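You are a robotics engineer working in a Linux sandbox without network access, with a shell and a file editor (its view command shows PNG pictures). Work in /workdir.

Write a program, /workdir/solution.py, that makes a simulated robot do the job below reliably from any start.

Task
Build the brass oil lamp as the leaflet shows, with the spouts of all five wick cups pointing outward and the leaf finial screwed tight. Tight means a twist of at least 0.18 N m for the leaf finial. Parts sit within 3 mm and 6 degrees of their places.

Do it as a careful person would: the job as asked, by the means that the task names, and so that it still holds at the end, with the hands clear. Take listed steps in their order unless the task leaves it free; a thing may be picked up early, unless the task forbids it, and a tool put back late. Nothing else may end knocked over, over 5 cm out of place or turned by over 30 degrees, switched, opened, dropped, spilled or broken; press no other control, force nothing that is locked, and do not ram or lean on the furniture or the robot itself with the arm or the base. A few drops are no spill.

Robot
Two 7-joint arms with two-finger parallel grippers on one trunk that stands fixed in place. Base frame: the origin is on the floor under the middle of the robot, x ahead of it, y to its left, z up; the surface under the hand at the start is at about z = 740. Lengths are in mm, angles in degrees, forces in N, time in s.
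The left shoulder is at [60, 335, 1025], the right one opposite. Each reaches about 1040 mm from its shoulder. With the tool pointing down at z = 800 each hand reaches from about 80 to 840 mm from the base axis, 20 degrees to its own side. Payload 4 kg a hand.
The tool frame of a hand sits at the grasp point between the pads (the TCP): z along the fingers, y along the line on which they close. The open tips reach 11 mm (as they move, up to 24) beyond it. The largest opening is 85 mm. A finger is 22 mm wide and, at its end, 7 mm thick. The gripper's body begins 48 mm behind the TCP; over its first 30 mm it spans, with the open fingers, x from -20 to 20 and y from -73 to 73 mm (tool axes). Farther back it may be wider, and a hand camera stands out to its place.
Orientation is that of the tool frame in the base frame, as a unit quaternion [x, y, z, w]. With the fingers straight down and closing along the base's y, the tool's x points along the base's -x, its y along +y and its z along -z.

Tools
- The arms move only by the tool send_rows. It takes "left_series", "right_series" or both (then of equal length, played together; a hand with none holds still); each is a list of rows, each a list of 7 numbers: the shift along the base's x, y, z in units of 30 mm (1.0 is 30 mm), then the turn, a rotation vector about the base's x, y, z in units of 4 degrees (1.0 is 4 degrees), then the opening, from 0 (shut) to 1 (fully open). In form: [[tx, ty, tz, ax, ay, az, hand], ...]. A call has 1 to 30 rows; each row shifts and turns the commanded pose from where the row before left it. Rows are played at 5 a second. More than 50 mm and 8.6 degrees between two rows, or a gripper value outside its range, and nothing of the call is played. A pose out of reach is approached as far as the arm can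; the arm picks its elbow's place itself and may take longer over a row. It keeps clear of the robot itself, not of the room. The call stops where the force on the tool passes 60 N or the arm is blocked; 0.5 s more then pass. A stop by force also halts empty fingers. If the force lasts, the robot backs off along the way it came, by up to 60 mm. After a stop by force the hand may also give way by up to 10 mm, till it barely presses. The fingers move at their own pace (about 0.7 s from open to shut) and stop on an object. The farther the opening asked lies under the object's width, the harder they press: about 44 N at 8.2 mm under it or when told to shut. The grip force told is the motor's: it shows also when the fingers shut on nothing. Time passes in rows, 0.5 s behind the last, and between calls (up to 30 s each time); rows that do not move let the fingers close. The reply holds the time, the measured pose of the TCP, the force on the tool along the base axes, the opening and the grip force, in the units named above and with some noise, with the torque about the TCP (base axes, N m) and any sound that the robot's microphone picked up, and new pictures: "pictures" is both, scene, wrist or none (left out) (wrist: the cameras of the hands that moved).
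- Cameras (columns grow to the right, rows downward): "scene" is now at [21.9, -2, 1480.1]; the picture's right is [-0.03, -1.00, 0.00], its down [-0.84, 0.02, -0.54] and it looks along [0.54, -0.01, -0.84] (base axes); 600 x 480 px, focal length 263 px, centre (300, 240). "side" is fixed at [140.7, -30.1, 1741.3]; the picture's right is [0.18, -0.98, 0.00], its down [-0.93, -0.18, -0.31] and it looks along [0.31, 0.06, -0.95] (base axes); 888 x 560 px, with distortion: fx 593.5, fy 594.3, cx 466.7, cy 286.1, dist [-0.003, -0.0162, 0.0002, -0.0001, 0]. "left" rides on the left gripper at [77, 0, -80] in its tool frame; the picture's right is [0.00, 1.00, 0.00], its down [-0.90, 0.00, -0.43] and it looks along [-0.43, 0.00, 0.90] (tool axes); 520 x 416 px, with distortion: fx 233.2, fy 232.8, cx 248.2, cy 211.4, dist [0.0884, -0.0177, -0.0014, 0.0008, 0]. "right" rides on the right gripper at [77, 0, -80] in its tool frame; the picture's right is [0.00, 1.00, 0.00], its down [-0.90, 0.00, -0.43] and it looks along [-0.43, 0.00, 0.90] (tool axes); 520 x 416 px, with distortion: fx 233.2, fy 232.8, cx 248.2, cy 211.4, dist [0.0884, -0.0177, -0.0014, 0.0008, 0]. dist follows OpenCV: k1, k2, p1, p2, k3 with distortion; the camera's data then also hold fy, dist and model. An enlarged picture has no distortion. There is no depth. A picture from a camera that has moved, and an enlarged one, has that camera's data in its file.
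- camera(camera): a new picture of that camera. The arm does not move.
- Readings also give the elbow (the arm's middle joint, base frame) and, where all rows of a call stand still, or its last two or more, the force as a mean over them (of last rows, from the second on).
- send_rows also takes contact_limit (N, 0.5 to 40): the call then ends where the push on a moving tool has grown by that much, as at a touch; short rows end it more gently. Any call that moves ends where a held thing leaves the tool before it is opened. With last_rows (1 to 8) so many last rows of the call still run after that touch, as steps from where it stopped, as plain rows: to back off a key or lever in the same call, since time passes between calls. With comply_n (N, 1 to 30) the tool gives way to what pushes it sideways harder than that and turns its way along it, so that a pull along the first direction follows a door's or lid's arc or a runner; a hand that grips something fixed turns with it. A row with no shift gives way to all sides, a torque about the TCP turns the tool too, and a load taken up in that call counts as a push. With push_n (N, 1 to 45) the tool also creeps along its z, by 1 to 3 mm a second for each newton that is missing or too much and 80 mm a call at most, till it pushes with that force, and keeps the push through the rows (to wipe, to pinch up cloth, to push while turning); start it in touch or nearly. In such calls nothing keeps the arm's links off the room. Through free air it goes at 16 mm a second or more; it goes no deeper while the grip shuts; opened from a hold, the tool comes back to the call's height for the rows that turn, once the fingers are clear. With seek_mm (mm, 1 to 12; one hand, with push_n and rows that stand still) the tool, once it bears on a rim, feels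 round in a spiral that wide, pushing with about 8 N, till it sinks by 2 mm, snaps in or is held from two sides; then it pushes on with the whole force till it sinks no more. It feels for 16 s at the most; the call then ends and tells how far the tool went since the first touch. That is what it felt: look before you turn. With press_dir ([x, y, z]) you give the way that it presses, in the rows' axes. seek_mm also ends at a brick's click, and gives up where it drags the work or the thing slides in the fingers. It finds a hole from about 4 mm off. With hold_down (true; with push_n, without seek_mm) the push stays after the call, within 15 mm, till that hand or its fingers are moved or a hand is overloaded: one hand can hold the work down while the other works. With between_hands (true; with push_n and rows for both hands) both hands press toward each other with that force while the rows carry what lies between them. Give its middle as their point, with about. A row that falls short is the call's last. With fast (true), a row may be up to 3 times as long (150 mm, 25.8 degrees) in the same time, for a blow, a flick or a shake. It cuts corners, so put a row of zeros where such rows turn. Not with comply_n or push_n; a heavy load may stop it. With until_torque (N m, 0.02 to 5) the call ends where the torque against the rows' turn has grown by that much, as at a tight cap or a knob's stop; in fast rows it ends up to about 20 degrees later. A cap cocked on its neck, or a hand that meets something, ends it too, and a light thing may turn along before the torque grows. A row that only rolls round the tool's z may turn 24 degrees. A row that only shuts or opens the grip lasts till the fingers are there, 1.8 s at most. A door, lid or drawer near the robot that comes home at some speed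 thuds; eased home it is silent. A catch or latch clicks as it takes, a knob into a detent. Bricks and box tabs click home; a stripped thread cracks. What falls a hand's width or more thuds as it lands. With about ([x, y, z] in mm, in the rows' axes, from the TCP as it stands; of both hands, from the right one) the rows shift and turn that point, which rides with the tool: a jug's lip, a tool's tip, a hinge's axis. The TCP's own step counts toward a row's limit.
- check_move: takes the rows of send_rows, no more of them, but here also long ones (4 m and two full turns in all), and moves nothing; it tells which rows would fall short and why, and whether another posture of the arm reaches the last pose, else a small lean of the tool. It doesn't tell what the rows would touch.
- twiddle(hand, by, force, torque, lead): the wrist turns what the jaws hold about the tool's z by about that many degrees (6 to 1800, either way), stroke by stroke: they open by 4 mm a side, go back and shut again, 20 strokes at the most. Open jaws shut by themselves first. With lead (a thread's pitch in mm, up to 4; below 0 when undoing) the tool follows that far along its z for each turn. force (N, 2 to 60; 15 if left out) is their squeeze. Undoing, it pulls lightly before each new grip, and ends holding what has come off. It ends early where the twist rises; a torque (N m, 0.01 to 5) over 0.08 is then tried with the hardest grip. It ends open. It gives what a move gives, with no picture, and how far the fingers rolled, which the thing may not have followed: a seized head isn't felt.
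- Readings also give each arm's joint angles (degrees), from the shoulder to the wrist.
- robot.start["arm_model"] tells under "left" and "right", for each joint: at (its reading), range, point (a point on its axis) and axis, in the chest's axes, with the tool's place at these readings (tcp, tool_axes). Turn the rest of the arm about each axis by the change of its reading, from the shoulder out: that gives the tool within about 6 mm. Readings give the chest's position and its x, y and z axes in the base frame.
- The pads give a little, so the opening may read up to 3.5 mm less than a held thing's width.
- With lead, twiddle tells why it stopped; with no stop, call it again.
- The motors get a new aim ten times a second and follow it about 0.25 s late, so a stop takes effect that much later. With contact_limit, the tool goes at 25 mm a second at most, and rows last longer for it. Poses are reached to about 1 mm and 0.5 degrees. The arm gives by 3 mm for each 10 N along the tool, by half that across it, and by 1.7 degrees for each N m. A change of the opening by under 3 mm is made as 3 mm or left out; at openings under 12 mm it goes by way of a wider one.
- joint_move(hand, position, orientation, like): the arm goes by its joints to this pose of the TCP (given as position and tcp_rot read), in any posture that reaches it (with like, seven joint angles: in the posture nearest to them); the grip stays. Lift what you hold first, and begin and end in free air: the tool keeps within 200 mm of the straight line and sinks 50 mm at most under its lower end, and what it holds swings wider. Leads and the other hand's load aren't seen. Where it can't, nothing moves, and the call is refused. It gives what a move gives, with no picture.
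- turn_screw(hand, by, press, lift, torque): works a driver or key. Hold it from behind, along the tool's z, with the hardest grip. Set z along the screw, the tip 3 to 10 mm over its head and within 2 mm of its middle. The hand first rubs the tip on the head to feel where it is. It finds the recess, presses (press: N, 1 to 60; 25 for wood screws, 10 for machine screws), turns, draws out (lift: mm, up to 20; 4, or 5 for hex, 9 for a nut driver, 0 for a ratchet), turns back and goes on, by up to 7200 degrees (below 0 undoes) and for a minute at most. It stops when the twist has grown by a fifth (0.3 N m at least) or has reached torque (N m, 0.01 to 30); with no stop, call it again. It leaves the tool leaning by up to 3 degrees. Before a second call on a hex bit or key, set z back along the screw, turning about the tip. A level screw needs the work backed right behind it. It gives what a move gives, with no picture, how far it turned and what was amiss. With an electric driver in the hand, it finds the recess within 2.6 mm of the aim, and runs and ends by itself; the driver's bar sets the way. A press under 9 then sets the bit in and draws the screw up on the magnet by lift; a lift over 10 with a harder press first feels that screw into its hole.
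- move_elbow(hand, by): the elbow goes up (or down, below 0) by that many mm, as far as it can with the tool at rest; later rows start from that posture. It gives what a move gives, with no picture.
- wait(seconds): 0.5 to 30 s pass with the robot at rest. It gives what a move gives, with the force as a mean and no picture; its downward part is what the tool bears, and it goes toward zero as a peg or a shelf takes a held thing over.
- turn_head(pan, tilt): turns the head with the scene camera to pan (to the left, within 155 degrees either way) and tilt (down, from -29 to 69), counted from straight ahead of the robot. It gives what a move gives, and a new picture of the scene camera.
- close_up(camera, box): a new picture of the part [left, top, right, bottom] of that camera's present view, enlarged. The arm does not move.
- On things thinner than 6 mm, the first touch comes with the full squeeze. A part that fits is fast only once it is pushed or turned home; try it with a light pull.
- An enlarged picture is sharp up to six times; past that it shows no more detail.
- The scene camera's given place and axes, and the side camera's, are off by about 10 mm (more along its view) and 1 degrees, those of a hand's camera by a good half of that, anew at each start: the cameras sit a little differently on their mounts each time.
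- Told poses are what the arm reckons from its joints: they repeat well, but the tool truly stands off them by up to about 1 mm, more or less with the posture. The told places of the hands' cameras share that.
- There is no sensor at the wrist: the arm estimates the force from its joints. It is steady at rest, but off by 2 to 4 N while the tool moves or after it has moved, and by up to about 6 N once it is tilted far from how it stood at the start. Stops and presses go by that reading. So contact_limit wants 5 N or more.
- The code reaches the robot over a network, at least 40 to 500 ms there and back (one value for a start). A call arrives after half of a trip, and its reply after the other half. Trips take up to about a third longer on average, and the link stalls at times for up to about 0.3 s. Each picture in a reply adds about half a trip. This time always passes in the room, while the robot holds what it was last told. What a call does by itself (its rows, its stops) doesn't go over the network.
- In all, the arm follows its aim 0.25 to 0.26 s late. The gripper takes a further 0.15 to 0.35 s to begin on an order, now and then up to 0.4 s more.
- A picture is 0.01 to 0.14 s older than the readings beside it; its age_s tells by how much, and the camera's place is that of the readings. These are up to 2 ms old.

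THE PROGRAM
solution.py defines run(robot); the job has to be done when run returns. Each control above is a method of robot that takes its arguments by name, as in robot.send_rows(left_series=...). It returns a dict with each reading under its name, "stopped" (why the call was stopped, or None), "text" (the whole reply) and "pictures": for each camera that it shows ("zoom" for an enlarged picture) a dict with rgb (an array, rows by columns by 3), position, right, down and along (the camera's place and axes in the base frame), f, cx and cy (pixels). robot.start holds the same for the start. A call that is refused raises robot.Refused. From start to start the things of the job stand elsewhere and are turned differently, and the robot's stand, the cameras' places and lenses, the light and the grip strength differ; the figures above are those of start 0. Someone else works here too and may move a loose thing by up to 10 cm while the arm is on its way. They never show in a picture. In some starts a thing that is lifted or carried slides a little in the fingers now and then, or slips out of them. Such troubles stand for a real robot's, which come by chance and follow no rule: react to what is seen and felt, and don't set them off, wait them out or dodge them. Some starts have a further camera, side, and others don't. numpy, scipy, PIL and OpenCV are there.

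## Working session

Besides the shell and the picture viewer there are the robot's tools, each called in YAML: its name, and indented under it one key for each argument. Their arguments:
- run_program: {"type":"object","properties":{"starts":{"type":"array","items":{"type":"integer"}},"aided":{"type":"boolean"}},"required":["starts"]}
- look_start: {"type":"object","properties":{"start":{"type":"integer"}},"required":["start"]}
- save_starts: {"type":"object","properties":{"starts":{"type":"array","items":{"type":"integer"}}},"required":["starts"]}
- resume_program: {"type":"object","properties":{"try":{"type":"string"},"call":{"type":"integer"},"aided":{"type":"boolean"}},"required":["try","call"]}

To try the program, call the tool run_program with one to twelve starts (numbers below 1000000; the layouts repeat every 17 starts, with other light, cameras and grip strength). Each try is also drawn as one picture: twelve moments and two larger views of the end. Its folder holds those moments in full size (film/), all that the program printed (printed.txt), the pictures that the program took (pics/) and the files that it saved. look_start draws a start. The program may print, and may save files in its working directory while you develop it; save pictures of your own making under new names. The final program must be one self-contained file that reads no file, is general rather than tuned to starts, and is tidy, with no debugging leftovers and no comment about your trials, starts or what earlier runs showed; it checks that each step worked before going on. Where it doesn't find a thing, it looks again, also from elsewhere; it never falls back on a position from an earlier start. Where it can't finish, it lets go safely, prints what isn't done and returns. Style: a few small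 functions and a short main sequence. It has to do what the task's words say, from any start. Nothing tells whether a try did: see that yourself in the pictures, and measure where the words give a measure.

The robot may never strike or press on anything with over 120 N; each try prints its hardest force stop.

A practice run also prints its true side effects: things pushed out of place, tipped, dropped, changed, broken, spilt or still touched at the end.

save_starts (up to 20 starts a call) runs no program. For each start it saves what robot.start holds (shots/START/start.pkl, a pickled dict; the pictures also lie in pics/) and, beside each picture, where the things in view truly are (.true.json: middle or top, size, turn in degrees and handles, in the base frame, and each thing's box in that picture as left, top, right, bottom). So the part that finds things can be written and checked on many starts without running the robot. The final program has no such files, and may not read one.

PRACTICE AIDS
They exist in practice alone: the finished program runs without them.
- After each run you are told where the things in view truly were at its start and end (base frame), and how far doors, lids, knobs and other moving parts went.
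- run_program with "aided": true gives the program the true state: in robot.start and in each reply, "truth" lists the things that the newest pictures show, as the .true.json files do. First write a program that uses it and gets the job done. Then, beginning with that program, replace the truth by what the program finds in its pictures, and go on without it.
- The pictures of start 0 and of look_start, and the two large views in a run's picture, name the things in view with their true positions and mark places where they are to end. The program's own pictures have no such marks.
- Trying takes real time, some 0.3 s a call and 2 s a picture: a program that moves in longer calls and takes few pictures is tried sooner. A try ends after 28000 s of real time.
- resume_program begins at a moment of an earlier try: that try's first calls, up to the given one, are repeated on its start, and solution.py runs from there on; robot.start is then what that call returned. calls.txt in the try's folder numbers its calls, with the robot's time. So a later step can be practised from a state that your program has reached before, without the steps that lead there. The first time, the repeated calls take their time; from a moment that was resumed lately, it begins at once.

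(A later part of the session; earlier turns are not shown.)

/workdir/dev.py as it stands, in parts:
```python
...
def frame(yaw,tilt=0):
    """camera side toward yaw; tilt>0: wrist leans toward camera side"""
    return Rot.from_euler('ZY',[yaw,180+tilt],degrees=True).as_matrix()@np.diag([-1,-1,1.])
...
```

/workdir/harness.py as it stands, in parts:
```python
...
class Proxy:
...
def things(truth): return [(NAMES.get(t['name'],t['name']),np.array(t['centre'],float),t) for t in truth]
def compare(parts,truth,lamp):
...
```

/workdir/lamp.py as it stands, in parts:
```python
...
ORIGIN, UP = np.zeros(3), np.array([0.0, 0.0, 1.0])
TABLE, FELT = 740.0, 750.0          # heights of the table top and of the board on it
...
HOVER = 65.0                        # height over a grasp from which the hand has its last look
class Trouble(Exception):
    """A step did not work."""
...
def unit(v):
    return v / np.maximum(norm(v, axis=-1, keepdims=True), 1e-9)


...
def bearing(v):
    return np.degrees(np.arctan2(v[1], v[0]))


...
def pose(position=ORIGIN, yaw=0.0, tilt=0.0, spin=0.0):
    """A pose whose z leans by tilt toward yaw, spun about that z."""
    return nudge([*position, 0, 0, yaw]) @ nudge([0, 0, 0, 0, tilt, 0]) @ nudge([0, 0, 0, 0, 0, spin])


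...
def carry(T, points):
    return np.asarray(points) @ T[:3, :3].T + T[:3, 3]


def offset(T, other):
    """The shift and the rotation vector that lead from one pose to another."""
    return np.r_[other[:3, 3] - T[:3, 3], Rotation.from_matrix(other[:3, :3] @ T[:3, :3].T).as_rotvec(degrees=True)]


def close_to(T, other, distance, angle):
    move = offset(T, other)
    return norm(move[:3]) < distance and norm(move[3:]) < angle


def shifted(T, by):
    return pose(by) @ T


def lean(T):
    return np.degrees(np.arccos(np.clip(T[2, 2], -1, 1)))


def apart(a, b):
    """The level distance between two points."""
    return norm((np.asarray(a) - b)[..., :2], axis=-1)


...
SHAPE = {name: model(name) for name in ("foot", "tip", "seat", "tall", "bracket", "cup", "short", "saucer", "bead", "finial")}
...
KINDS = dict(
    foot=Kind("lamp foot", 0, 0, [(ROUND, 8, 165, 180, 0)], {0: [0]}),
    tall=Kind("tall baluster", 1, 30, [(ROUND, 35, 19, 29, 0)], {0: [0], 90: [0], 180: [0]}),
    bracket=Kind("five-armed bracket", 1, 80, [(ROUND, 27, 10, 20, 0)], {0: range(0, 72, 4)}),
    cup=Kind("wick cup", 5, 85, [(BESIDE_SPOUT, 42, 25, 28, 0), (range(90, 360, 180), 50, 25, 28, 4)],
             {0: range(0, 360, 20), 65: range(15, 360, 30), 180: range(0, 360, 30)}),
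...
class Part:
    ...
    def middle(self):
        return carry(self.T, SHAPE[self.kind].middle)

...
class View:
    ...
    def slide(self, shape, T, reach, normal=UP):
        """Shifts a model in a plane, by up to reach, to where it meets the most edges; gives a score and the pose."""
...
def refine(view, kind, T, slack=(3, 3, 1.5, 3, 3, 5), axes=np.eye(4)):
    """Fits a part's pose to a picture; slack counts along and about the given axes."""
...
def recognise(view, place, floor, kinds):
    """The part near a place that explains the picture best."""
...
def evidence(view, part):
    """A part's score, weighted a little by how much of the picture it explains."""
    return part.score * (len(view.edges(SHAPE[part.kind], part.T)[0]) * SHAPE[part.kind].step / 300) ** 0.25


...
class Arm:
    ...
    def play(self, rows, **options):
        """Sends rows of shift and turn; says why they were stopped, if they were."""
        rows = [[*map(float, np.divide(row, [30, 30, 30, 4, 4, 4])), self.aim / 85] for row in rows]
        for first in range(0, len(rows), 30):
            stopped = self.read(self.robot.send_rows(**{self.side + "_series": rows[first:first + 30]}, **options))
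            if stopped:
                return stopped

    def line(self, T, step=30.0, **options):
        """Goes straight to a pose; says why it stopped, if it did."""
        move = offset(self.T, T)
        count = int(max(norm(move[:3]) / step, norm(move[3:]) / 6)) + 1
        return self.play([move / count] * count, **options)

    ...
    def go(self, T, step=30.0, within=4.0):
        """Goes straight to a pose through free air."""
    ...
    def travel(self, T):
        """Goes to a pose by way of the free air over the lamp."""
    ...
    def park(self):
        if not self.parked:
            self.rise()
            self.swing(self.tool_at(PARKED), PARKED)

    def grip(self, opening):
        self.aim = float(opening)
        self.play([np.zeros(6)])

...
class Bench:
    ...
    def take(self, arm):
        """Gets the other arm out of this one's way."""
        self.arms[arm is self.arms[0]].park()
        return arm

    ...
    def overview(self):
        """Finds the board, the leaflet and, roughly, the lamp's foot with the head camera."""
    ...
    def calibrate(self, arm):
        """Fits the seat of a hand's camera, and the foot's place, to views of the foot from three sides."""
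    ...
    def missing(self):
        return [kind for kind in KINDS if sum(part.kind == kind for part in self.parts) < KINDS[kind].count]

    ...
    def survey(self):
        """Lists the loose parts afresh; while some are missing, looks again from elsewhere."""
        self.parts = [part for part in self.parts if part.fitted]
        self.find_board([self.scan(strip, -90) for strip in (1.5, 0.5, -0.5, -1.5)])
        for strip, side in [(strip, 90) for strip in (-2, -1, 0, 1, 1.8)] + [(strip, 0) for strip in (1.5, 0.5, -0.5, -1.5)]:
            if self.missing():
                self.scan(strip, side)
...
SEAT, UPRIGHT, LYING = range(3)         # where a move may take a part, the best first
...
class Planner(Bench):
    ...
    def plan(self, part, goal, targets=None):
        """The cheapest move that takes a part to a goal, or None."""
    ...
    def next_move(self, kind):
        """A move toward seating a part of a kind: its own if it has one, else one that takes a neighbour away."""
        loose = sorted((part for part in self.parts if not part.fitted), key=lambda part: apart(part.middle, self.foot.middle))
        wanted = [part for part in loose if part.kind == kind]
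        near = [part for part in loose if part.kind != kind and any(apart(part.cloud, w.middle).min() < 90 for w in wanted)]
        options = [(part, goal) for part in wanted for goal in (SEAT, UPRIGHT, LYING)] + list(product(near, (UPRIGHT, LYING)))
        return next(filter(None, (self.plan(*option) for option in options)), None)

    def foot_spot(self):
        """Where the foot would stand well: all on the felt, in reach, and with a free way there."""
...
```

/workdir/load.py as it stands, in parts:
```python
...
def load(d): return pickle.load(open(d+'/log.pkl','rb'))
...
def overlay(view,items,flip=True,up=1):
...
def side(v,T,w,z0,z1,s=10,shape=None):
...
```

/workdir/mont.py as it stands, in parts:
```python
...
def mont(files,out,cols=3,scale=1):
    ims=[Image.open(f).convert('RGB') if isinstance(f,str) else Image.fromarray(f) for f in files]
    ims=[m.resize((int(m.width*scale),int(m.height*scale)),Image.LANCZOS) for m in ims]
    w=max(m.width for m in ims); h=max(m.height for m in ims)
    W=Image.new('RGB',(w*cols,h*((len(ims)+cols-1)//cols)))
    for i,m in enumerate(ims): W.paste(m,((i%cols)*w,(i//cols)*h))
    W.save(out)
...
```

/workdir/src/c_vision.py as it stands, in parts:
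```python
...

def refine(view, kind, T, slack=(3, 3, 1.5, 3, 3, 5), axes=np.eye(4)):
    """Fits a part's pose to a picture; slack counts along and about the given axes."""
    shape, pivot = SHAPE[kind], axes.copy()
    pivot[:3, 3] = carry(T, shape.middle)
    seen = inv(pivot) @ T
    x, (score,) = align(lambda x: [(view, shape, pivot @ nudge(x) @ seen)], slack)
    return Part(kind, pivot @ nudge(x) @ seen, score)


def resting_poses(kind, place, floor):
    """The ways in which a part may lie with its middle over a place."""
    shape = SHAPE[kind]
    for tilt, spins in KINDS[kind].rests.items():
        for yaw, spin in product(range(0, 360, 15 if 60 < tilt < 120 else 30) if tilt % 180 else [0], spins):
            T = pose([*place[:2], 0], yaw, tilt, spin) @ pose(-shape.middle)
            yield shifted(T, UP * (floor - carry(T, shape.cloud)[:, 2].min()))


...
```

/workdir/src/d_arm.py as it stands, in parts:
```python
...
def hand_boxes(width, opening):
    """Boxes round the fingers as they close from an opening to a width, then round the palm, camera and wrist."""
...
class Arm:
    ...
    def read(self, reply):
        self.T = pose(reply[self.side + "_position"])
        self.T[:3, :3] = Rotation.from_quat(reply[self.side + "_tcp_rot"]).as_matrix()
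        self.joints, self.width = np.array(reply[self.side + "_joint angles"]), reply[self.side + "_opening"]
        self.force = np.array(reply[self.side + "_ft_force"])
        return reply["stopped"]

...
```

```bash
cd /workdir; cat harness.py load.py off.py mk.py solution.py mont.py; ls runs | tail -30; ls shots
```

```text
"""dev only: logs calls"""
import pickle, time, traceback, numpy as np
NAMES={'copper drip saucer':'saucer','five-armed bracket':'bracket','fluted bead':'bead','leaf finial':'finial','oil lamp foot':'foot','short baluster':'short','spouted wick cup':'cup','tall baluster':'tall','leaflet':'leaflet','red felt board':'board'}
class Proxy:
    def __init__(s,robot):
        s._r=robot; s.start=robot.start; s.Refused=robot.Refused; s.calls=[]; s.last=robot.start; s.truth=[]; s.t=0; s._truth(robot.start)
    def _truth(s,r):
        for t in r.get('truth') or []:
            s.truth=[u for u in s.truth if not(u['name']==t['name'] and (t['name']!='spouted wick cup' or np.linalg.norm(np.subtract(u['centre'],t['centre']))<15))]+[t]
    def __getattr__(s,name):
        f=getattr(s._r,name)
        def call(**k):
            try: r=f(**k)
            except s.Refused as e:
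                s.calls.append((name,k,None)); raise
            s.calls.append((name,k,r)); s.last=r; s.t=r.get('t',s.t); s._truth(r); return r
        return call
def things(truth): return [(NAMES.get(t['name'],t['name']),np.array(t['centre'],float),t) for t in truth]
def compare(parts,truth,lamp):
    out=[]; used=set()
    for k,c,t in things(truth):
        if k in('leaflet','board','foot'): continue
        near=[p for p in parts if np.linalg.norm(p.middle[:2]-c[:2])<22]
        if not near: out.append(f'MISS {k} {c} t{t["tilt"]}'); continue
        for p in near:
            used.add(id(p))
            bad=p.kind!=k or abs(lamp.lean(p.T)-t['tilt'])>12
            out.append(('BAD ' if bad else '')+f'{k}/{t["tilt"]}:'+(f'{p.kind}/{lamp.lean(p.T):.0f}' if bad else '')+f'{p.score:.2f}')
    for p in parts:
        if id(p) not in used: out.append(f'FALSE {p.kind} {p.middle.round()} {p.score:.2f}')
    return ' '.join(out)
import pickle,glob,numpy as np
from lamp import *
import harness
from mont import mont
def load(d): return pickle.load(open(d+'/log.pkl','rb'))
def view(e): return View(e['pic'],e['mount'])
def overlay(view,items,flip=True,up=1):
    im=np.clip(view.rgb,0,255).astype(np.uint8)
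    if up!=1: im=cv2.resize(im,None,fx=up,fy=up,interpolation=cv2.INTER_CUBIC)
    for shape,T in items:
        p,at,n=view.edges(shape,T)
        if not len(p): continue
        s,w=view.match(at,n,max(1.2,.3*view.scale(carry(T,shape.middle))))
        for a,ww in zip(at,w): cv2.circle(im,tuple(np.int32(((a+.5)*up-.5)*8)),8,(0,255,0) if ww>.4 else (0,80,255),-1,shift=3)
    return im[::-1,::-1].copy() if flip else im
def emulate(e,point,radius):
    base=e['pic']; v=view(e); q=carry(inv(v.camera),point); f=min(6*233.2,208*q[2]/radius)
    cx,cy=260-f*q[0]/q[2],208-f*q[1]/q[2]
    U,V=np.meshgrid(np.arange(520,dtype=np.float32),np.arange(416,dtype=np.float32)); X,Y=(U+.5-cx)/f,(V+.5-cy)/f
    out=None; best=np.zeros((416,520))
    for t in [base]+e['tiles']:
        u,w=np.float32(X*t['f']+t['cx']-.5),np.float32(Y*t['f']+t['cy']-.5)
        inner=np.minimum(np.minimum(u,519-u),np.minimum(w,415-w))
        if out is not None and not (inner>best).any(): continue
        src=t['rgb'] if t['f']<1.4*f else cv2.GaussianBlur(t['rgb'],(0,0),.4*t['f']/f)
        im=cv2.remap(src,u,w,cv2.INTER_CUBIC)
        if out is None: out=im; ref=im.astype(float); continue
        ok=(inner>3)&(ref.max(2)<200)&(im.max(2)<200)
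        if ok.sum()>200: im=np.uint8(np.clip(im*(ref[ok].mean()/im[ok].mean()),0,255))
        m=inner>best; out[m]=im[m]; best=np.maximum(best,inner)
    v=View(dict(base,rgb=out,f=f,cx=cx,cy=cy),e['mount']); v.raw=out; return v

def truth_pose(k,c,t):
    """rough pose from truth (lean direction unknown for slight tilts)"""
    T=pose(c,t['yaw']-90,t['tilt'],90 if k=='finial' else 0)
    if k=='cup' and t['tilt']==0: T=T@pose([-4,0,0])
    return T@pose(-SHAPE[k].middle)
def side(v,T,w,z0,z1,s=10,shape=None):
    C,A=v.camera[:3,3],v.camera[:3,:3]; O,ax=T[:3,3],T[:3,2]; u=unit(np.cross(ax,C-O))
    K=np.array([[v.f,0,v.centre[0]],[0,v.f,v.centre[1]],[0,0,1]]); M=K@A.T@np.c_[u/s,-ax/s,O-u*w+ax*z1-C]
    im=cv2.warpPerspective(np.uint8(v.rgb),M,(int(2*w*s),int((z1-z0)*s)),flags=cv2.WARP_INVERSE_MAP|cv2.INTER_CUBIC)
    if shape is not None:
        p,at,n=v.edges(shape,T); q=np.c_[at,np.ones(len(at))]@inv(M).T
        for a in q[:,:2]/q[:,2:]: cv2.circle(im,tuple(np.int32(a*8)),10,(0,255,255),-1,shift=3)
    for z in range(0,int(z1),5): cv2.putText(im,'-%d'%z,(0,int((z1-z)*s)+4),0,.4,(255,255,255),1)
    return im
X={'left':np.array([0.45,4.85,-7.15,-0.16,-0.67,-0.33]),'right':np.array([1.55,-2.2,-6.08,0.29,0.37,0.43])}
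def near(i):
    global NL
    if 'NL' not in globals(): NL=pickle.load(open('runs/007_start0/log.pkl','rb'))
    return View(NL[i],nudge(X[NL[i]['hand']]))
def multi(views,k,T,slack=(3,3,1.5,3,3,5)):
    x,f=align(lambda x:[(v,SHAPE[k],T@nudge(x)) for v in views],slack); return T@nudge(x),np.round(f,2)
"""offline planner test on the true layouts"""
import os; os.environ['OMP_NUM_THREADS']=os.environ['OPENBLAS_NUM_THREADS']='1'
from load import *
import json,sys,time
class R: pass
def bench(n,cls=None):
    r=R(); r.start=pickle.load(open(f'shots/{n}/start.pkl','rb')); b=(cls or Planner)(r); th={}
    for m in (n,):
        for f in sorted(glob.glob(f'shots/{m}/pics/*.true.json')):
            for t in json.load(open(f))['things']: th[(t['name'],tuple(t['centre']))]=t
    T=harness.things(th.values())
    for k,c,t in T:
        if k=='board': b.board=pose([*c[:2],750],t['yaw']+90); b.arms[0].wall=c[1]+420
    b.leaflet=pose([230,0,-10])
    for k,c,t in T:
        if k=='leaflet': b.leaflet=inv(b.board)@pose([*c[:2],740],t['yaw']+90)@pose([-96,0,0])
        elif k=='foot': b.foot=Part('foot',pose([*c[:2],750]),1,True)
        elif k!='board':
            P=truth_pose(k,c,t)
            if k=='cup' and t['tilt']>40:
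                P=pose(c,np.random.uniform(0,360),65,np.random.uniform(0,360))@pose(-SHAPE[k].middle)
            if k=='bracket': P=pose([*c[:2],750],t['yaw']+90)
            if k=='cup' and t['tilt']==0: P[2,3]-=1
            if t['tilt']>10: cl=carry(P,SHAPE[k].cloud); P=shifted(P,-UP*(cl[:,2]-b.floor(cl,-3)).min())
            b.parts.append(Part(k,P,1))
    for a in b.arms: a.joints=PARKED.copy()
    return b
def tilt(T): return np.degrees(np.arctan2(T[2,0]*-1,-T[2,2]))
def show(m): return f"{m.part.kind}:{m.arm.side[0]}{'SUL'[m.goal]}({tilt(m.part.T@m.grasp.G):.0f},{tilt(m.target@m.grasp.G):.0f})c{m.cost:.0f}"
def sim(n):
    np.random.seed(n); b=bench(n); t0=time.time(); s=b.foot_spot(); out=[f'L{n} foot {(s-b.foot.T[:3,3])[:2]}']
    if apart(s,b.foot.middle)>1:
        m=b.plan(b.foot,UPRIGHT,[(0,pose(s))]); out.append(show(m) if m else 'NOFOOT'); b.foot.T=pose(s)
    for kind in list(KINDS)[1:]:
        for i in range(KINDS[kind].count):
            for _ in range(4):
                m=b.next_move(kind)
                if m is None: out.append('NONE '+kind); break
                out.append(show(m)); m.part.T=m.target
                for a in b.arms: a.joints=PARKED+(a is m.arm)*50
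                if m.goal==SEAT: m.part.fitted=True; break
            else: out.append('LOOP')
    return ' '.join(out)+f' {time.time()-t0:.0f}s'
if __name__=='__main__':
    import multiprocessing as mp
    t0=time.time(); print({k:len(grasps(k)) for k in KINDS},time.time()-t0)
    for o in mp.Pool(2).imap(sim,[int(a) for a in sys.argv[1:]] or range(17)): print(o,flush=True)
import glob
open('/workdir/lamp.py','w').write(''.join(open(f).read() for f in sorted(glob.glob('/workdir/src/*.py'))).rstrip()+'\n')
import sys,time,pickle,traceback; sys.path.insert(0,'/workdir')
import importlib, lamp, harness
from lamp import *
def run(robot):
    robot=harness.Proxy(robot); log=[]
    b=Bench(robot); t0=time.time()
    look=Arm.look
    def spy(arm,point,radius):
        v=look(arm,point,radius); log.append(dict(side=arm.side,point=np.array(point),radius=radius,pic=robot.last['pictures']['zoom'],mount=arm.mount.copy(),T=arm.T.copy(),kind=None))
        if radius==235:
            c=np.array([point+b.board[:3,:3]@[x,y,z] for x in(-290,290) for y in(-175,175) for z in(0,40)])
            q=carry(inv(arm.T@CAMERA@arm.mount),c); at=q[:,:2]/q[:,2:]; at=at*(1+.08*(at**2).sum(1))[:,None]*233+[248,211]
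            lo,hi=np.maximum(at.min(0),0),np.minimum(at.max(0),[520,416]); w=np.array([520,416])/5; n=np.ceil((hi-lo)/(w*.93)).astype(int); tiles=[]
            for x in np.linspace(lo[0],hi[0]-w[0],n[0]):
                for y in np.linspace(lo[1],hi[1]-w[1],n[1]):
                    tiles.append(robot.close_up(camera=arm.side,box=[float(v) for v in(x,y,x+w[0],y+w[1])])['pictures']['zoom'])
            log[-1]['tiles']=tiles
        return v
    Arm.look=spy; bs=lamp.busy_spots; lamp.busy_spots=lambda v:[]
    try:
        for a in b.arms: a.park()
        b.overview(); print('foot',b.foot.T[:2,3])
        for a in b.arms:
            b.calibrate(a); print(a.side,robot.t,a.mount[:3,3].round(2),Rotation.from_matrix(a.mount[:3,:3]).as_rotvec(degrees=True).round(2),b.foot.T[:2,3].round(1))
        b.find_leaflet=lambda v:0
        b.survey(); print('survey',robot.t,round(time.time()-t0))
    except Exception: print(traceback.format_exc()[-300:])
    finally:
        Arm.look=look; lamp.busy_spots=bs
        scene=[c[2]['pictures']['zoom'] for c in robot.calls if c[0]=='close_up' and c[1]['camera']=='scene']
        pickle.dump(dict(log=log,truth=robot.truth,board=b.board,leaflet=b.leaflet,scene=scene,foot=b.foot.T if b.foot else None),open('log.pkl','wb'))
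import sys
from PIL import Image
def mont(files,out,cols=3,scale=1):
    ims=[Image.open(f).convert('RGB') if isinstance(f,str) else Image.fromarray(f) for f in files]
    ims=[m.resize((int(m.width*scale),int(m.height*scale)),Image.LANCZOS) for m in ims]
    w=max(m.width for m in ims); h=max(m.height for m in ims)
    W=Image.new('RGB',(w*cols,h*((len(ims)+cols-1)//cols)))
    for i,m in enumerate(ims): W.paste(m,((i%cols)*w,(i//cols)*h))
    W.save(out)
if __name__=='__main__': mont(sys.argv[4:],sys.argv[1],int(sys.argv[2]),float(sys.argv[3]))
002_start1
003_start0
004_start0
005_start0
006_start0
007_start0
008_start6
009_start0
009_start2
010_start0
010_start2
011_start17
011_start18
011_start19
011_start20
011_start21
011_start22
011_start23
011_start24
011_start25
012_start26
012_start27
012_start28
012_start29
012_start30
012_start31
012_start32
012_start33
012_start37
012_start42
0
1
10
11
12
13
14
15
16
2
3
4
5
6
7
8
9
```

View /workdir/start0/pics/000_scene.png

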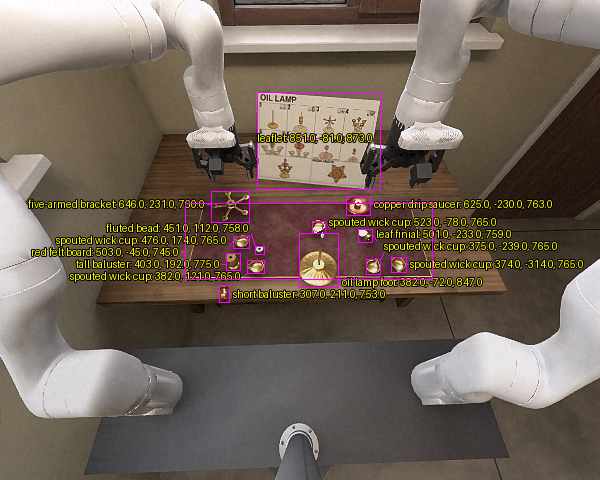

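```bash
cd /workdir; cat > src/g_build.py <<'E'


# ---------------------------------------------------------------- building

ROD_TOP = 194.0


def settled(part, floor):
    """A measured pose, set upright on the floor if it nearly is."""
    if lean(part.T) > 4 or abs(part.T[2, 3] - floor) > 4:
        return part.T
    return pose([*part.middle[:2], floor], bearing(part.T[:3, 0]))


class Builder(Planner):
    """Carries the moves out."""

    def locate(self, arm, part):
        """Measures a loose part again from where the hand stands; says whether it lies as was thought."""
        shape, floor = SHAPE[part.kind], self.floor(part.middle)
        view = arm.look(part.middle, max(shape.radius, shape.height / 2) + 25)
        seen = refine(view, part.kind, view.slide(shape, part.T, 12)[1], (3, 3, 2, 4, 4, 6))
        other = recognise(view, part.middle, floor, list(KINDS)[1:])
        if evidence(view, other) > 1.15 * evidence(view, seen):
            seen = other
        if seen.score < 0.4:
            raise Trouble(f"the {KINDS[part.kind].title} is no longer where it was")
        as_thought = seen.kind == part.kind and close_to(part.T, seen.T, 6, 10)
        part.kind, part.T, part.score = seen.kind, settled(seen, floor), seen.score
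        return as_thought

    def clasp(self, arm, T, grasp):
        """Goes down to a tool pose and shuts the fingers on what is there."""
        arm.go(shifted(T, 35 * UP), within=0.7)
        if arm.sink(T[2, 3], 4):
            if arm.T[2, 3] > T[2, 3] + 2.5:
                raise Trouble("the fingers met something on their way down")
            arm.play([[0, 0, 1.5, 0, 0, 0]])
        arm.grip(0)
        if abs(arm.width + 1.5 - grasp.width) > 4:
            raise Trouble(f"the fingers shut to {arm.width:.0f} mm on a width of {grasp.width} mm")

    def in_hand(self, arm, kind, G):
        """Measures how a part sits in the fingers: the tool's pose in the part's frame."""
        shape, T = SHAPE[kind], arm.T @ inv(G)
        if arm.width < 1.5:
            raise Trouble(f"the {KINDS[kind].title} slipped out of the fingers")
        view = arm.look(carry(T, shape.middle), max(shape.radius, shape.height / 2) + 12)
        seen = refine(view, kind, T, (2, 1, 2, 1.5, 2, 2), arm.T)
        if seen.score < 0.6:
            turned = [arm.T @ pose(tilt=tilt) @ inv(G) for tilt in range(-40, 41, 10)]
            tries = [refine(view, kind, view.slide(shape, T, 10, arm.T[:3, 1])[1], (3, 2, 3, 4, 6, 6), arm.T) for T in turned]
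            seen = max(tries + [seen], key=lambda part: part.score)
        if seen.score < 0.35:
            raise Trouble(f"the {KINDS[kind].title} does not sit in the fingers as it should")
        return inv(seen.T) @ arm.T

    def sight(self, arm, name, T):
        """Measures where the rod's tip or a peg stands."""
        shape = SHAPE[name]
        view = arm.look(carry(T, shape.middle), 30)
        seen = refine(view, name, view.slide(shape, T, 10)[1], (3, 3, 0.5, 0.3, 0.3, 0.01))
        if seen.score < 0.35:
            raise Trouble("the lamp is not where it was")
        return seen.T

    def line_up(self, arm, kind, G, target):
        """Holds a part over its seat, seeing both from one place; gives the grasp and the seat as measured."""
        entry = target[2, 3] + 10 if kind == "cup" else FELT + ROD_TOP
        over = shifted(target, UP * (entry - target[2, 3]))
        aside = unit((target @ G)[:3, 0] * [1, 1, 0]) * (0 if kind == "cup" else -40)
        arm.travel(shifted(over @ G, aside + 55 * UP))
        G = self.in_hand(arm, kind, G)
        if kind == "cup":
            peg = self.sight(arm, "seat", shifted(target, -5 * UP))[:3, 3]
            target = pose([*peg[:2], target[2, 3]], bearing(peg - self.foot.middle))
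        else:
            axis = self.sight(arm, "tip", self.foot.T)
            target = shifted(target, (carry(axis, ROD_TOP * UP) - target[:3, 3]) * [1, 1, 0])
        over = shifted(target, UP * (entry - target[2, 3]))
        arm.go(shifted(over @ G, 25 * UP))
        arm.go(shifted(over @ G, 6 * UP), 10, within=0.3)
        return G, target, (over @ G)[2, 3]

    def thread_on(self, arm, entry, seat):
        """Lowers the held part over the rod or a peg, from its entry's height to its seat's."""
        if arm.sink(max(entry - 6, seat + 3), 1.2) or arm.sink(seat + 5, 5, 12):
            raise Trouble("the part did not slide on")
        arm.sink(seat - 2.5, 1.0, 8)
        if abs(arm.T[2, 3] - seat) > 3:
            raise Trouble("the part did not reach its seat")

    def set_down(self, arm, T):
        """Lowers the held part to the table at a tool pose."""
        arm.go(shifted(T, 25 * UP), within=1)
        if arm.sink(T[2, 3] + 4, 4):
            raise Trouble("something is in the way")
        arm.sink(T[2, 3] - 1.5, 1.0, 8)

    def release(self, arm, grasp):
        arm.grip(grasp.opening)
        arm.line(shifted(arm.T, HOVER * UP), 15)

    def carry_out(self, move):
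        arm, part, grasp, target = self.take(move.arm), move.part, move.grasp, move.target
        arm.grip(grasp.opening)
        arm.travel(shifted(part.T @ grasp.G, HOVER * UP))
        if not self.locate(arm, part):
            return
        self.clasp(arm, part.T @ grasp.G, grasp)
        G = inv(part.T) @ arm.T
        arm.line(shifted(arm.T, HOVER * UP), 15)
        G = self.in_hand(arm, part.kind, G)
        if move.goal == SEAT:
            G, target, entry = self.line_up(arm, part.kind, G, target)
            if part.kind == "finial":
                return self.screw(arm, entry, (target @ G)[2, 3])
            self.thread_on(arm, entry, (target @ G)[2, 3])
        else:
            arm.travel(shifted(target @ G, HOVER * UP))
            self.set_down(arm, target @ self.in_hand(arm, part.kind, G))
        self.release(arm, grasp)
        part.T, part.fitted = target, move.goal == SEAT

    def move_foot(self):
        spot = self.foot_spot()
        move = apart(spot, self.foot.middle) > 1 and self.plan(self.foot, UPRIGHT, [(0, pose(spot))])
        if move:
            arm, G = self.take(move.arm), move.grasp.G
            arm.grip(move.grasp.opening)
            arm.travel(shifted(self.foot.T @ G, HOVER * UP))
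            self.clasp(arm, self.foot.T @ G, move.grasp)
            arm.line(shifted(arm.T, 12 * UP), 4)
            arm.line(shifted(move.target @ G, 7 * UP), 8)
            arm.line(move.target @ G, 2)
            self.release(arm, move.grasp)
            self.foot.T = move.target

    def screw(self, arm, entry, seat):
        raise SystemExit
E
python3 mk.py
cat > dbg.py <<'E'
"""dev only: wraps lamp.py with prints and picture logs"""
import sys,time,pickle,traceback,os
import numpy as np, lamp, harness
from lamp import *
np.set_printoptions(precision=1,suppress=True,linewidth=160)
def tl(T): return np.degrees(np.arctan2(-T[2,0],-T[2,2]))
class Spy:
    def __init__(s,robot):
        s.robot=harness.Proxy(robot); s.log=[]; s.t0=time.time(); s.undo=[]
    def wrap(s,owner,name,after):
        f=getattr(owner,name)
        def g(*a,**k):
            r=f(*a,**k)
            try: after(r,*a,**k)
            except Exception: print('spy',name,traceback.format_exc()[-200:])
            return r
        setattr(owner,name,g); s.undo.append((owner,name,f))
    def true(s,kind,p):
        c=[(np.linalg.norm(c-p),c,t) for k,c,t in harness.things(s.robot.last.get('truth') or []) if k==kind]
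        if not c: return ''
        _,c,t=min(c,key=lambda x:x[0]); return f"err{p-c} t{t['tilt']} y{t['yaw']}"
    def install(s):
        R=s.robot
        def look(v,arm,point,radius): s.log.append(dict(side=arm.side,point=np.array(point),radius=radius,pic=R.last['pictures']['zoom'],mount=arm.mount.copy(),T=arm.T.copy(),width=arm.width,n=len(R.calls),truth=R.last.get('truth'),fits=[]))
        s.wrap(Arm,'look',look)
        s.wrap(lamp,'refine',lambda p,*a:s.log[-1]['fits'].append((p.kind,p.T,p.score)))
        best=lambda:max(f[2] for f in s.log[-1]['fits'])
        s.wrap(Builder,'calibrate',lambda r,b,a:print('cal',a.side,R.t,a.mount[:3,3],b.foot.T[:2,3]))
        s.wrap(Builder,'survey',lambda r,b:print('survey',R.t,harness.compare(b.parts,R.truth,lamp) if R.truth else [(p.kind,round(lean(p.T)),round(p.score,2)) for p in b.parts if not p.fitted],b.missing()))
        def nm(m,b,*a):
            print(f"#{len(R.calls)} t{R.t:.0f}",m and f"{m.part.kind}/{lean(m.part.T):.0f} {m.arm.side[0]}{'SUL'[m.goal]}({tl(m.part.T@m.grasp.G):.0f},{tl(m.target@m.grasp.G):.0f}) c{m.cost:.0f} g{m.grasp.cost:.0f}")
            s.save(b)
        s.wrap(Builder,'next_move',nm)
        s.wrap(Builder,'locate',lambda r,b,arm,p:print(f" loc[{len(s.log)-1}]",r,p.kind,f"{p.score:.2f} l{lean(p.T):.1f}",s.true(p.kind,p.middle)))
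        def ih(G,b,arm,kind,G0):
            T=arm.T@inv(G); d=offset(inv(G0),inv(G)); print(f" hand[{len(s.log)-1}] w{arm.width} {best():.2f} d{d} l{lean(T):.1f}",s.true(kind,carry(T,SHAPE[kind].middle)))
        s.wrap(Builder,'in_hand',ih)
        s.wrap(Builder,'sight',lambda T,b,arm,name,T0:print(f" {name}[{len(s.log)-1}] {best():.2f} d{carry(T,SHAPE[name].middle)-carry(T0,SHAPE[name].middle)}"))
        def sink(r,arm,h,step,*a):
            if r: print(f"  stop z-aim {arm.T[2,3]-h:.1f} step{step} F{arm.force} {r[:60]}")
        s.wrap(Arm,'sink',sink)
        s.wrap(Builder,'thread_on',lambda r,b,arm,e,seat,*a:print(f" seated {arm.T[2,3]-seat:.1f} F{arm.force}"))
    def save(s,b):
        st=dict(board=b.board,leaflet=b.leaflet,foot=b.foot.T,parts=[(p.kind,p.T,p.score,p.fitted) for p in b.parts],arms=[(a.mount,a.wall,a.aim) for a in b.arms])
        pickle.dump(st,open(f'state{len(s.robot.calls)}.pkl','wb'))
    def restore(s,b,path):
        st=pickle.load(open(path,'rb')); b.board,b.leaflet,b.foot=st['board'],st['leaflet'],Part('foot',st['foot'],1,True); b.parts=[Part(*p) for p in st['parts']]
        for a,v in zip(b.arms,st['arms']): a.mount,a.wall,a.aim=v
    def done(s):
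        for o,n,f in s.undo: setattr(o,n,f)
        pickle.dump(dict(log=s.log,truth=s.robot.truth),open('log.pkl','wb'))
        with open('calls_full.txt','w') as f:
            for i,(n,k,r) in enumerate(s.robot.calls):
                if n!='close_up': f.write(f"--- {i+1} {n} { {a:(len(v),np.sum(v,0).round(2).tolist()) if 'series' in a else v for a,v in k.items()} }\n{r and r['text']}\n")
        print('end t',s.robot.t,'real',round(time.time()-s.t0))
E
cat > solution.py <<'E'
import sys; sys.path.insert(0,'/workdir')
from dbg import *
def run(robot):
    spy=Spy(robot); spy.install(); b=Builder(spy.robot)
    try:
        for a in b.arms: a.park()
        b.overview()
        for a in b.arms: b.calibrate(a)
        b.survey(); b.move_foot()
        for kind in list(KINDS)[1:]:
            for _ in range(3*KINDS[kind].count):
                if sum(p.fitted and p.kind==kind for p in b.parts)<KINDS[kind].count: b.carry_out(b.next_move(kind))
    except BaseException: print(traceback.format_exc()[-400:])
    finally: spy.done()
E
```

```text
(no output)
```

run_program:
  starts: [12]
  aided: true

```text
start 12: the program ran to its end; ended at 257 s after 95 calls; force stops 0; side effects: ol star is still touched; picture: runs/013_start12/film.png
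truly, at the start (base frame, mm): oil lamp foot middle [487.0, 53.0, 847.0], turned 99.0 degrees; tall baluster middle [328.0, 154.0, 775.0], turned -11.0 degrees; five-armed bracket middle [523.0, 237.0, 760.0], turned 111.0 degrees; short baluster middle [587.0, 104.0, 770.0], turned -14.0 degrees; copper drip saucer middle [582.0, -90.0, 763.0], turned 174.0 degrees; fluted bead middle [503.0, 377.0, 758.0], turned -95.0 degrees; spouted wick cup middle [291.0, -81.0, 755.0], turned -73.0 degrees; spouted wick cup middle [354.0, -258.0, 765.0], turned 134.0 degrees; spouted wick cup middle [429.0, -316.0, 765.0], turned -5.0 degrees; spouted wick cup middle [554.0, -233.0, 765.0], turned -138.0 degrees; spouted wick cup middle [348.0, 350.0, 765.0], turned 139.0 degrees; leaf finial middle [423.0, -56.0, 759.0], turned -32.0 degrees; red felt board middle [451.0, 69.0, 745.0], turned -87.0 degrees; leaflet middle [816.0, 69.0, 873.0], turned -97.0 degrees
truly, at the end (base frame, mm): oil lamp foot middle [487.0, 53.0, 847.0], turned 99.0 degrees; tall baluster middle [487.0, 53.0, 805.0], turned -8.0 degrees; five-armed bracket middle [524.0, 237.0, 823.0], turned 105.0 degrees; short baluster middle [587.0, 104.0, 770.0], turned -14.0 degrees; copper drip saucer middle [582.0, -90.0, 763.0], turned 174.0 degrees; fluted bead middle [503.0, 377.0, 758.0], turned -95.0 degrees; spouted wick cup middle [291.0, -81.0, 755.0], turned -73.0 degrees; spouted wick cup middle [354.0, -258.0, 765.0], turned 134.0 degrees; spouted wick cup middle [429.0, -316.0, 765.0], turned -5.0 degrees; spouted wick cup middle [554.0, -233.0, 765.0], turned -138.0 degrees; spouted wick cup middle [348.0, 350.0, 765.0], turned 139.0 degrees; leaf finial middle [421.0, -54.0, 759.0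], turned -32.0 degrees; red felt board middle [451.0, 69.0, 745.0], turned -87.0 degrees; leaflet middle [816.0, 69.0, 873.0], turned -97.0 degrees
cal left 37.6 [ 2.  -1.8  0.2] [487.3  54.1]
cal right 63.3 [-4.2 -1.5  7.4] [486.8  53.7]
survey 142.8 tall/0:0.73 bracket/0:0.66 short/0:0.75 saucer/0:0.84 bead/0:0.81 cup/0:0.83 cup/0:0.83 cup/0:0.80 cup/0:0.82 cup/0:0.87 finial/103:0.75 []
#59 t143 tall/0 rS(33,33) c8 g0
 loc[41] True tall 0.81 l0.0 err[-0.3 -0.1  0. ] t0 y-11.0
 hand[42] w32.3 0.79 d[-0.5 -0.5  0.   0.  -0.4 -0. ] l0.2 err[-0.7 -0.4  0.3] t0 y-8.0
 hand[43] w32.3 0.77 d[-0.2 -0.2  0.   0.   0.1 -0. ] l0.0 err[-0.1 -0.   0.8] t0 y-8.0
 tip[44] 0.67 d[ 0.7 -0.5 -0.1]
  stop z-aim 2.8 step1.0 F[-1.8 -2.  -0.9] stopped in row 8 (right hand): the force on the tool changed
 seated 0.3 F[-1.8 -2.  -0.9]
#83 t218 bracket/0 lS(33,33) c14 g3
 loc[45] True bracket 0.63 l0.0 err[-5.6 -1.6  0. ] t0 y111.0
         ~~~~~~~~~~~^^^^^^^^^^^^^^^^^^^
  File "/workdir/lamp.py", line 1041, in carry_out
    G = self.in_hand(arm, part.kind, G)
  File "/workdir/dbg.py", line 13, in g
    r=f(*a,**k)
  File "/workdir/lamp.py", line 983, in in_hand
    raise Trouble(f"the {KINDS[kind].title} does not sit in the fingers as it should")
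lamp.Trouble: the five-armed bracket does not sit in the fingers as it should

end t 255.7 real 257
```

```bash
cd /workdir; cat > ov.py <<'E'
"""python3 ov.py RUN i j k ... : overlays of the best fit on logged looks"""
import sys
from load import *
d=glob.glob('runs/'+sys.argv[1]+'*')[0]; L=load(d)['log']; ims=[]
for a in sys.argv[2:]:
    e=L[int(a)]; v=view(e); v.fingers=e['T'],hand_boxes(e['width']-3,e['width'])[:6]
    f=max(e['fits'],key=lambda f:f[2]) if e['fits'] else None
    im=overlay(v,[(SHAPE[f[0]],f[1])] if f else [])
    cv2.putText(im,f"{a} {f and f[0]} {f and round(f[2],2)}",(5,20),0,.7,(255,255,0),2); ims.append(im)
mont(ims,'pics/ov.png',min(3,len(ims)))
E
python3 ov.py 013 41 42 43 44 45 46; sed -n '/^--- 7[0-9] /,/^--- 83/p' runs/013_start12/calls_full.txt | cut -c1-260 | grep -v -e left_ -e chest -e head | head -90
```

```text
--- 70 joint_move {'hand': 'right', 'position': [478.28950978677796, 84.98846941069495, 1035.0], 'like': [29.223805696814928, 32.36918191201579, -0.0, 73.37165573028085, -34.19102378203808, 68.94590397070554, -93.36087703728579], 'orientation': [0.759842302959
t: 193.8
right_position: [478.4, 84.9, 1035.1]
right_tcp_rot: [0.76, -0.585, -0.224, -0.174]
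right_ft_force: [-0.7, -1.3, -1.6]
right_wrist_torque: [-0.01, -0.12, -0.15]
right_opening: 32.3
right_gripper_force: 40.4
right_joint angles: [28.6, 32.0, 0.0, 74.0, -34.4, 69.1, -92.5]
right_elbow: [257.9, -227.9, 1382.3]
--- 71 send_rows {'right_series': (1, [-0.0, 0.0, -0.03, -0.04, 0.01, -0.01, 0.0])}
t: 194.9
right_position: [478.4, 85.3, 1034.0]
right_tcp_rot: [0.76, -0.585, -0.224, -0.173]
right_ft_force: [-2.2, -1.1, -0.8]
right_wrist_torque: [-0.06, -0.32, -0.2]
right_opening: 32.3
right_gripper_force: 40.0
right_joint angles: [28.6, 32.1, 0.0, 74.1, -34.4, 68.9, -92.4]
right_elbow: [259.0, -227.9, 1381.0]
right joints allow a turn about the tool's z of: [90.0, -330.0]
--- 74 send_rows {'right_series': (2, [0.35, -1.33, -0.99, 0.01, 0.01, -0.02, 0.0])}
t: 197.5
right_position: [488.4, 45.8, 1003.8]
right_tcp_rot: [0.76, -0.586, -0.223, -0.173]
right_ft_force: [-0.7, -2.3, -1.3]
right_wrist_torque: [0.19, -0.09, -0.08]
right_opening: 32.3
right_gripper_force: 39.8
right_joint angles: [24.2, 32.3, -0.2, 79.5, -35.4, 66.6, -85.5]
right_elbow: [267.1, -243.0, 1380.1]
right joints allow a turn about the tool's z of: [100.0, -330.0]
--- 75 send_rows {'right_series': (2, [0.02, -0.01, -0.62, 0.03, 0.02, 0.01, 0.0])}
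t: 198.8
right_position: [489.8, 44.7, 985.5]
right_tcp_rot: [0.76, -0.586, -0.222, -0.172]
right_ft_force: [-0.5, 0.0, -2.2]
right_wrist_torque: [-0.01, -0.07, 0.08]
right_opening: 32.3
right_gripper_force: 40.1
right_joint angles: [24.0, 33.4, -0.4, 81.1, -35.9, 64.4, -83.9]
right_elbow: [274.0, -240.9, 1376.0]
right joints allow a turn about the tool's z of: [100.0, -330.0]
--- 76 send_rows {'right_series': (1, [-0.03, 0.03, -0.01, 0.07, 0.03, 0.01, 0.0])}
t: 199.9
right_position: [488.8, 45.7, 985.8]
right_tcp_rot: [0.758, -0.586, -0.227, -0.172]
right_ft_force: [-0.9, -2.1, -1.1]
right_wrist_torque: [0.17, -0.11, -0.05]
right_opening: 32.3
right_gripper_force: 40.2
right_joint angles: [23.7, 33.6, -0.6, 81.0, -36.3, 64.7, -83.8]
right_elbow: [275.1, -241.1, 1375.0]
right joints allow a turn about the tool's z of: [100.0, -330.0]
--- 77 send_rows {'right_series': (1, [0.01, -0.01, -0.02, -0.03, -0.09, 0.01, 0.0])}
t: 201.0
right_position: [488.4, 45.8, 984.8]
right_tcp_rot: [0.759, -0.585, -0.224, -0.175]
right_ft_force: [0.1, 0.1, -2.0]
right_wrist_torque: [-0.02, 0.0, 0.02]
right_opening: 32.3
right_gripper_force: 40.7
right_joint angles: [23.8, 33.4, -0.6, 81.5, -36.3, 64.0, -83.5]
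right_elbow: [274.0, -241.0, 1376.0]
right joints allow a turn about the tool's z of: [100.0, -330.0]
--- 78 send_rows {'right_series': (10, [0.0, 0.0, -0.39, 0.0, 0.0, 0.0, 0.0]), 'contact_limit': 10}
t: 203.9
right_position: [488.9, 45.5, 973.1]
right_tcp_rot: [0.759, -0.585, -0.224, -0.175]
right_ft_force: [0.0, -1.6, -1.2]
right_wrist_torque: [0.11, 0.05, 0.04]
right_opening: 32.3
right_gripper_force: 40.6
right_joint angles: [23.7, 34.1, -0.8, 82.6, -36.7, 62.6, -82.4]
right_elbow: [278.0, -240.0, 1372.9]
right joints allow a turn about the tool's z of: [100.0, -330.0]
--- 79 send_rows {'right_series': (30, [0.0, 0.0, -4.93, 0.0, 0.0, 0.0, 0.0]), 'contact_limit': 12}
t: 210.9
right_position: [488.6, 45.2, 825.6]
right_tcp_rot: [0.759, -0.585, -0.224, -0.174]
right_ft_force: [-2.2, -1.4, -0.8]
right_wrist_torque: [0.08, -0.31, -0.18]
right_opening: 32.3
right_gripper_force: 40.4
right_joint angles: [21.1, 46.4, -4.9, 91.1, -43.0, 45.3, -67.9]
right_elbow: [346.0, -225.2, 1316.1]
right joints allow a turn about the tool's z of: [120.0, -320.0]
--- 80 send_rows {'right_series': (1, [0.0, 0.0, -0.16, 0.0, 0.0, 0.0, 0.0]), 'contact_limit': 12}
t: 212.0
right_position: [489.0, 45.5, 820.6]
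```

View /workdir/pics/ov.png

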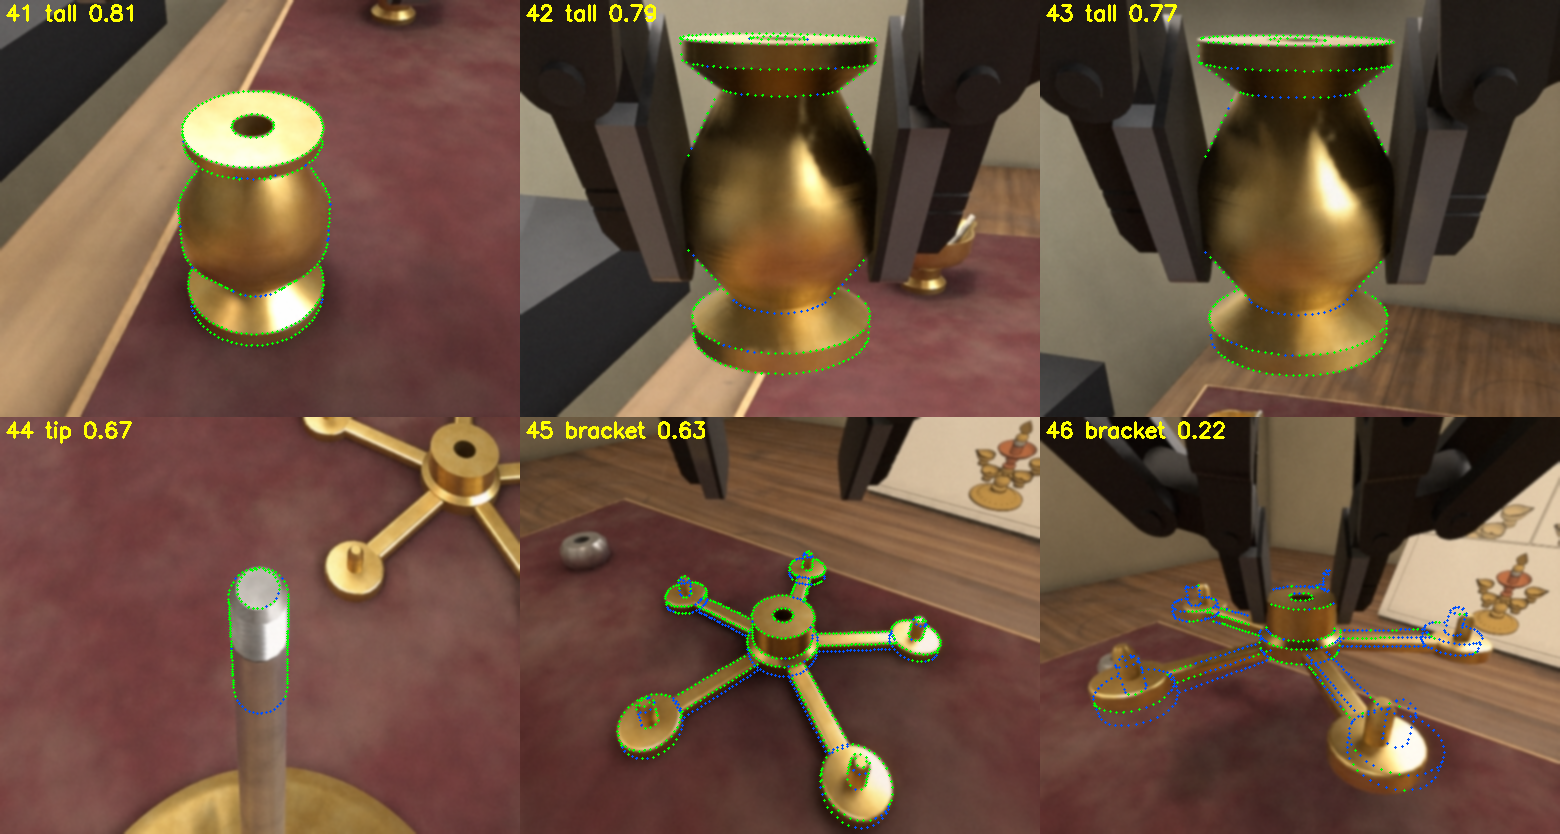

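```bash
cd /workdir; python3 - <<'E'
s=open('src/c_vision.py').read()
s=s.replace('''def resting_poses(''','''def search(view, kind, poses, reach, slack, normal=UP):
    """The best fit that starts from one of some poses, each shifted in a plane by up to reach."""
    slid = sorted((view.slide(SHAPE[kind], T, reach, normal) for T in poses), key=lambda trial: -trial[0])
    return max((refine(view, kind, T, slack) for _, T in slid[:4]), key=lambda part: part.score)


def resting_poses(''')
s=s.replace('''def refine(view, kind, T, slack=(3, 3, 1.5, 3, 3, 5), axes=np.eye(4)):
    """Fits a part's pose to a picture; slack counts along and about the given axes."""
    shape, pivot = SHAPE[kind], axes.copy()
    pivot[:3, 3] = carry(T, shape.middle)
''','''def refine(view, kind, T, slack):
    """Fits a part's pose to a picture; slack counts along and about the base's axes."""
    shape, pivot = SHAPE[kind], pose(carry(T, SHAPE[kind].middle))
''')
open('src/c_vision.py','w').write(s)
s=open('src/g_build.py').read()
a=s.index('        seen = refine(view, kind, T, (2, 1'); b=s.index('        if seen.score < 0.35:\n            raise Trouble(f"the {KINDS[kind].title} does not sit')
s=s[:a]+'''        for tilts in ([0], range(-45, 46, 5)):
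            poses = [arm.T @ pose(tilt=tilt) @ inv(G) @ spin for tilt in tilts for spin in spins(kind)]
            seen = search(view, kind, poses, 3 if len(tilts) == 1 else 12, (2, 2, 2, 3, 3, 3), view.camera[:3, 2])
            if seen.score > 0.55:
                break
'''+s[b:]
s=s.replace('''class Builder(''','''def spins(kind):
    """Small turns about a part's axis, as far as they can be told apart."""
    return [pose(spin=spin) for spin in (range(-15, 16, 3) if kind in ("bracket", "cup", "finial") else [0])]


class Builder(''')
s=s.replace('''refine(view, part.kind, view.slide(shape, part.T, 12)[1], (3, 3, 2, 4, 4, 6))''','''search(view, part.kind, [part.T @ spin for spin in spins(part.kind)], 12, (3, 3, 2, 4, 4, 4))''')
s=s.replace('''refine(view, name, view.slide(shape, T, 10)[1], (3, 3, 0.5, 0.3, 0.3, 0.01))''','''search(view, name, [T], 10, (3, 3, 0.5, 0.3, 0.3, 0.01))''')
s=s.replace('within=0.3','within=0.6')
open('src/g_build.py','w').write(s)
E
python3 mk.py; ls runs/013_start12; tail -5 runs/013_start12/calls.txt | cut -c1-200
cat > solution.py <<'E'
import sys; sys.path.insert(0,'/workdir')
from dbg import *
STATE='/workdir/runs/013_start12/state83.pkl'
def run(robot):
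    spy=Spy(robot); spy.install(); b=Builder(spy.robot)
    try:
        if STATE: spy.restore(b,STATE)
        else:
            for a in b.arms: a.park()
            b.overview()
            for a in b.arms: b.calibrate(a)
            b.survey(); b.move_foot()
        for kind in list(KINDS)[1:]:
            for _ in range(3*KINDS[kind].count):
                if sum(p.fitted and p.kind==kind for p in b.parts)<KINDS[kind].count: b.carry_out(b.next_move(kind))
    except BaseException: print(traceback.format_exc()[-400:])
    finally: spy.done()
E
sed -n '80,86p' runs/013_start12/calls.txt | cut -c1-160
```

```text
calls.txt
calls_full.txt
film
film.png
log.pkl
pics
printed.txt
solution.py
state59.pkl
state83.pkl
91 249.4 s send_rows
92 252.2 s send_rows
93 253.8 s send_rows
94 255.7 s send_rows
95 256.1 s close_up
80 212.0 s send_rows
81 214.9 s send_rows
82 216.4 s send_rows
83 218.3 s send_rows
84 229.5 s send_rows
85 235.1 s joint_move
86 237.0 s send_rows
```

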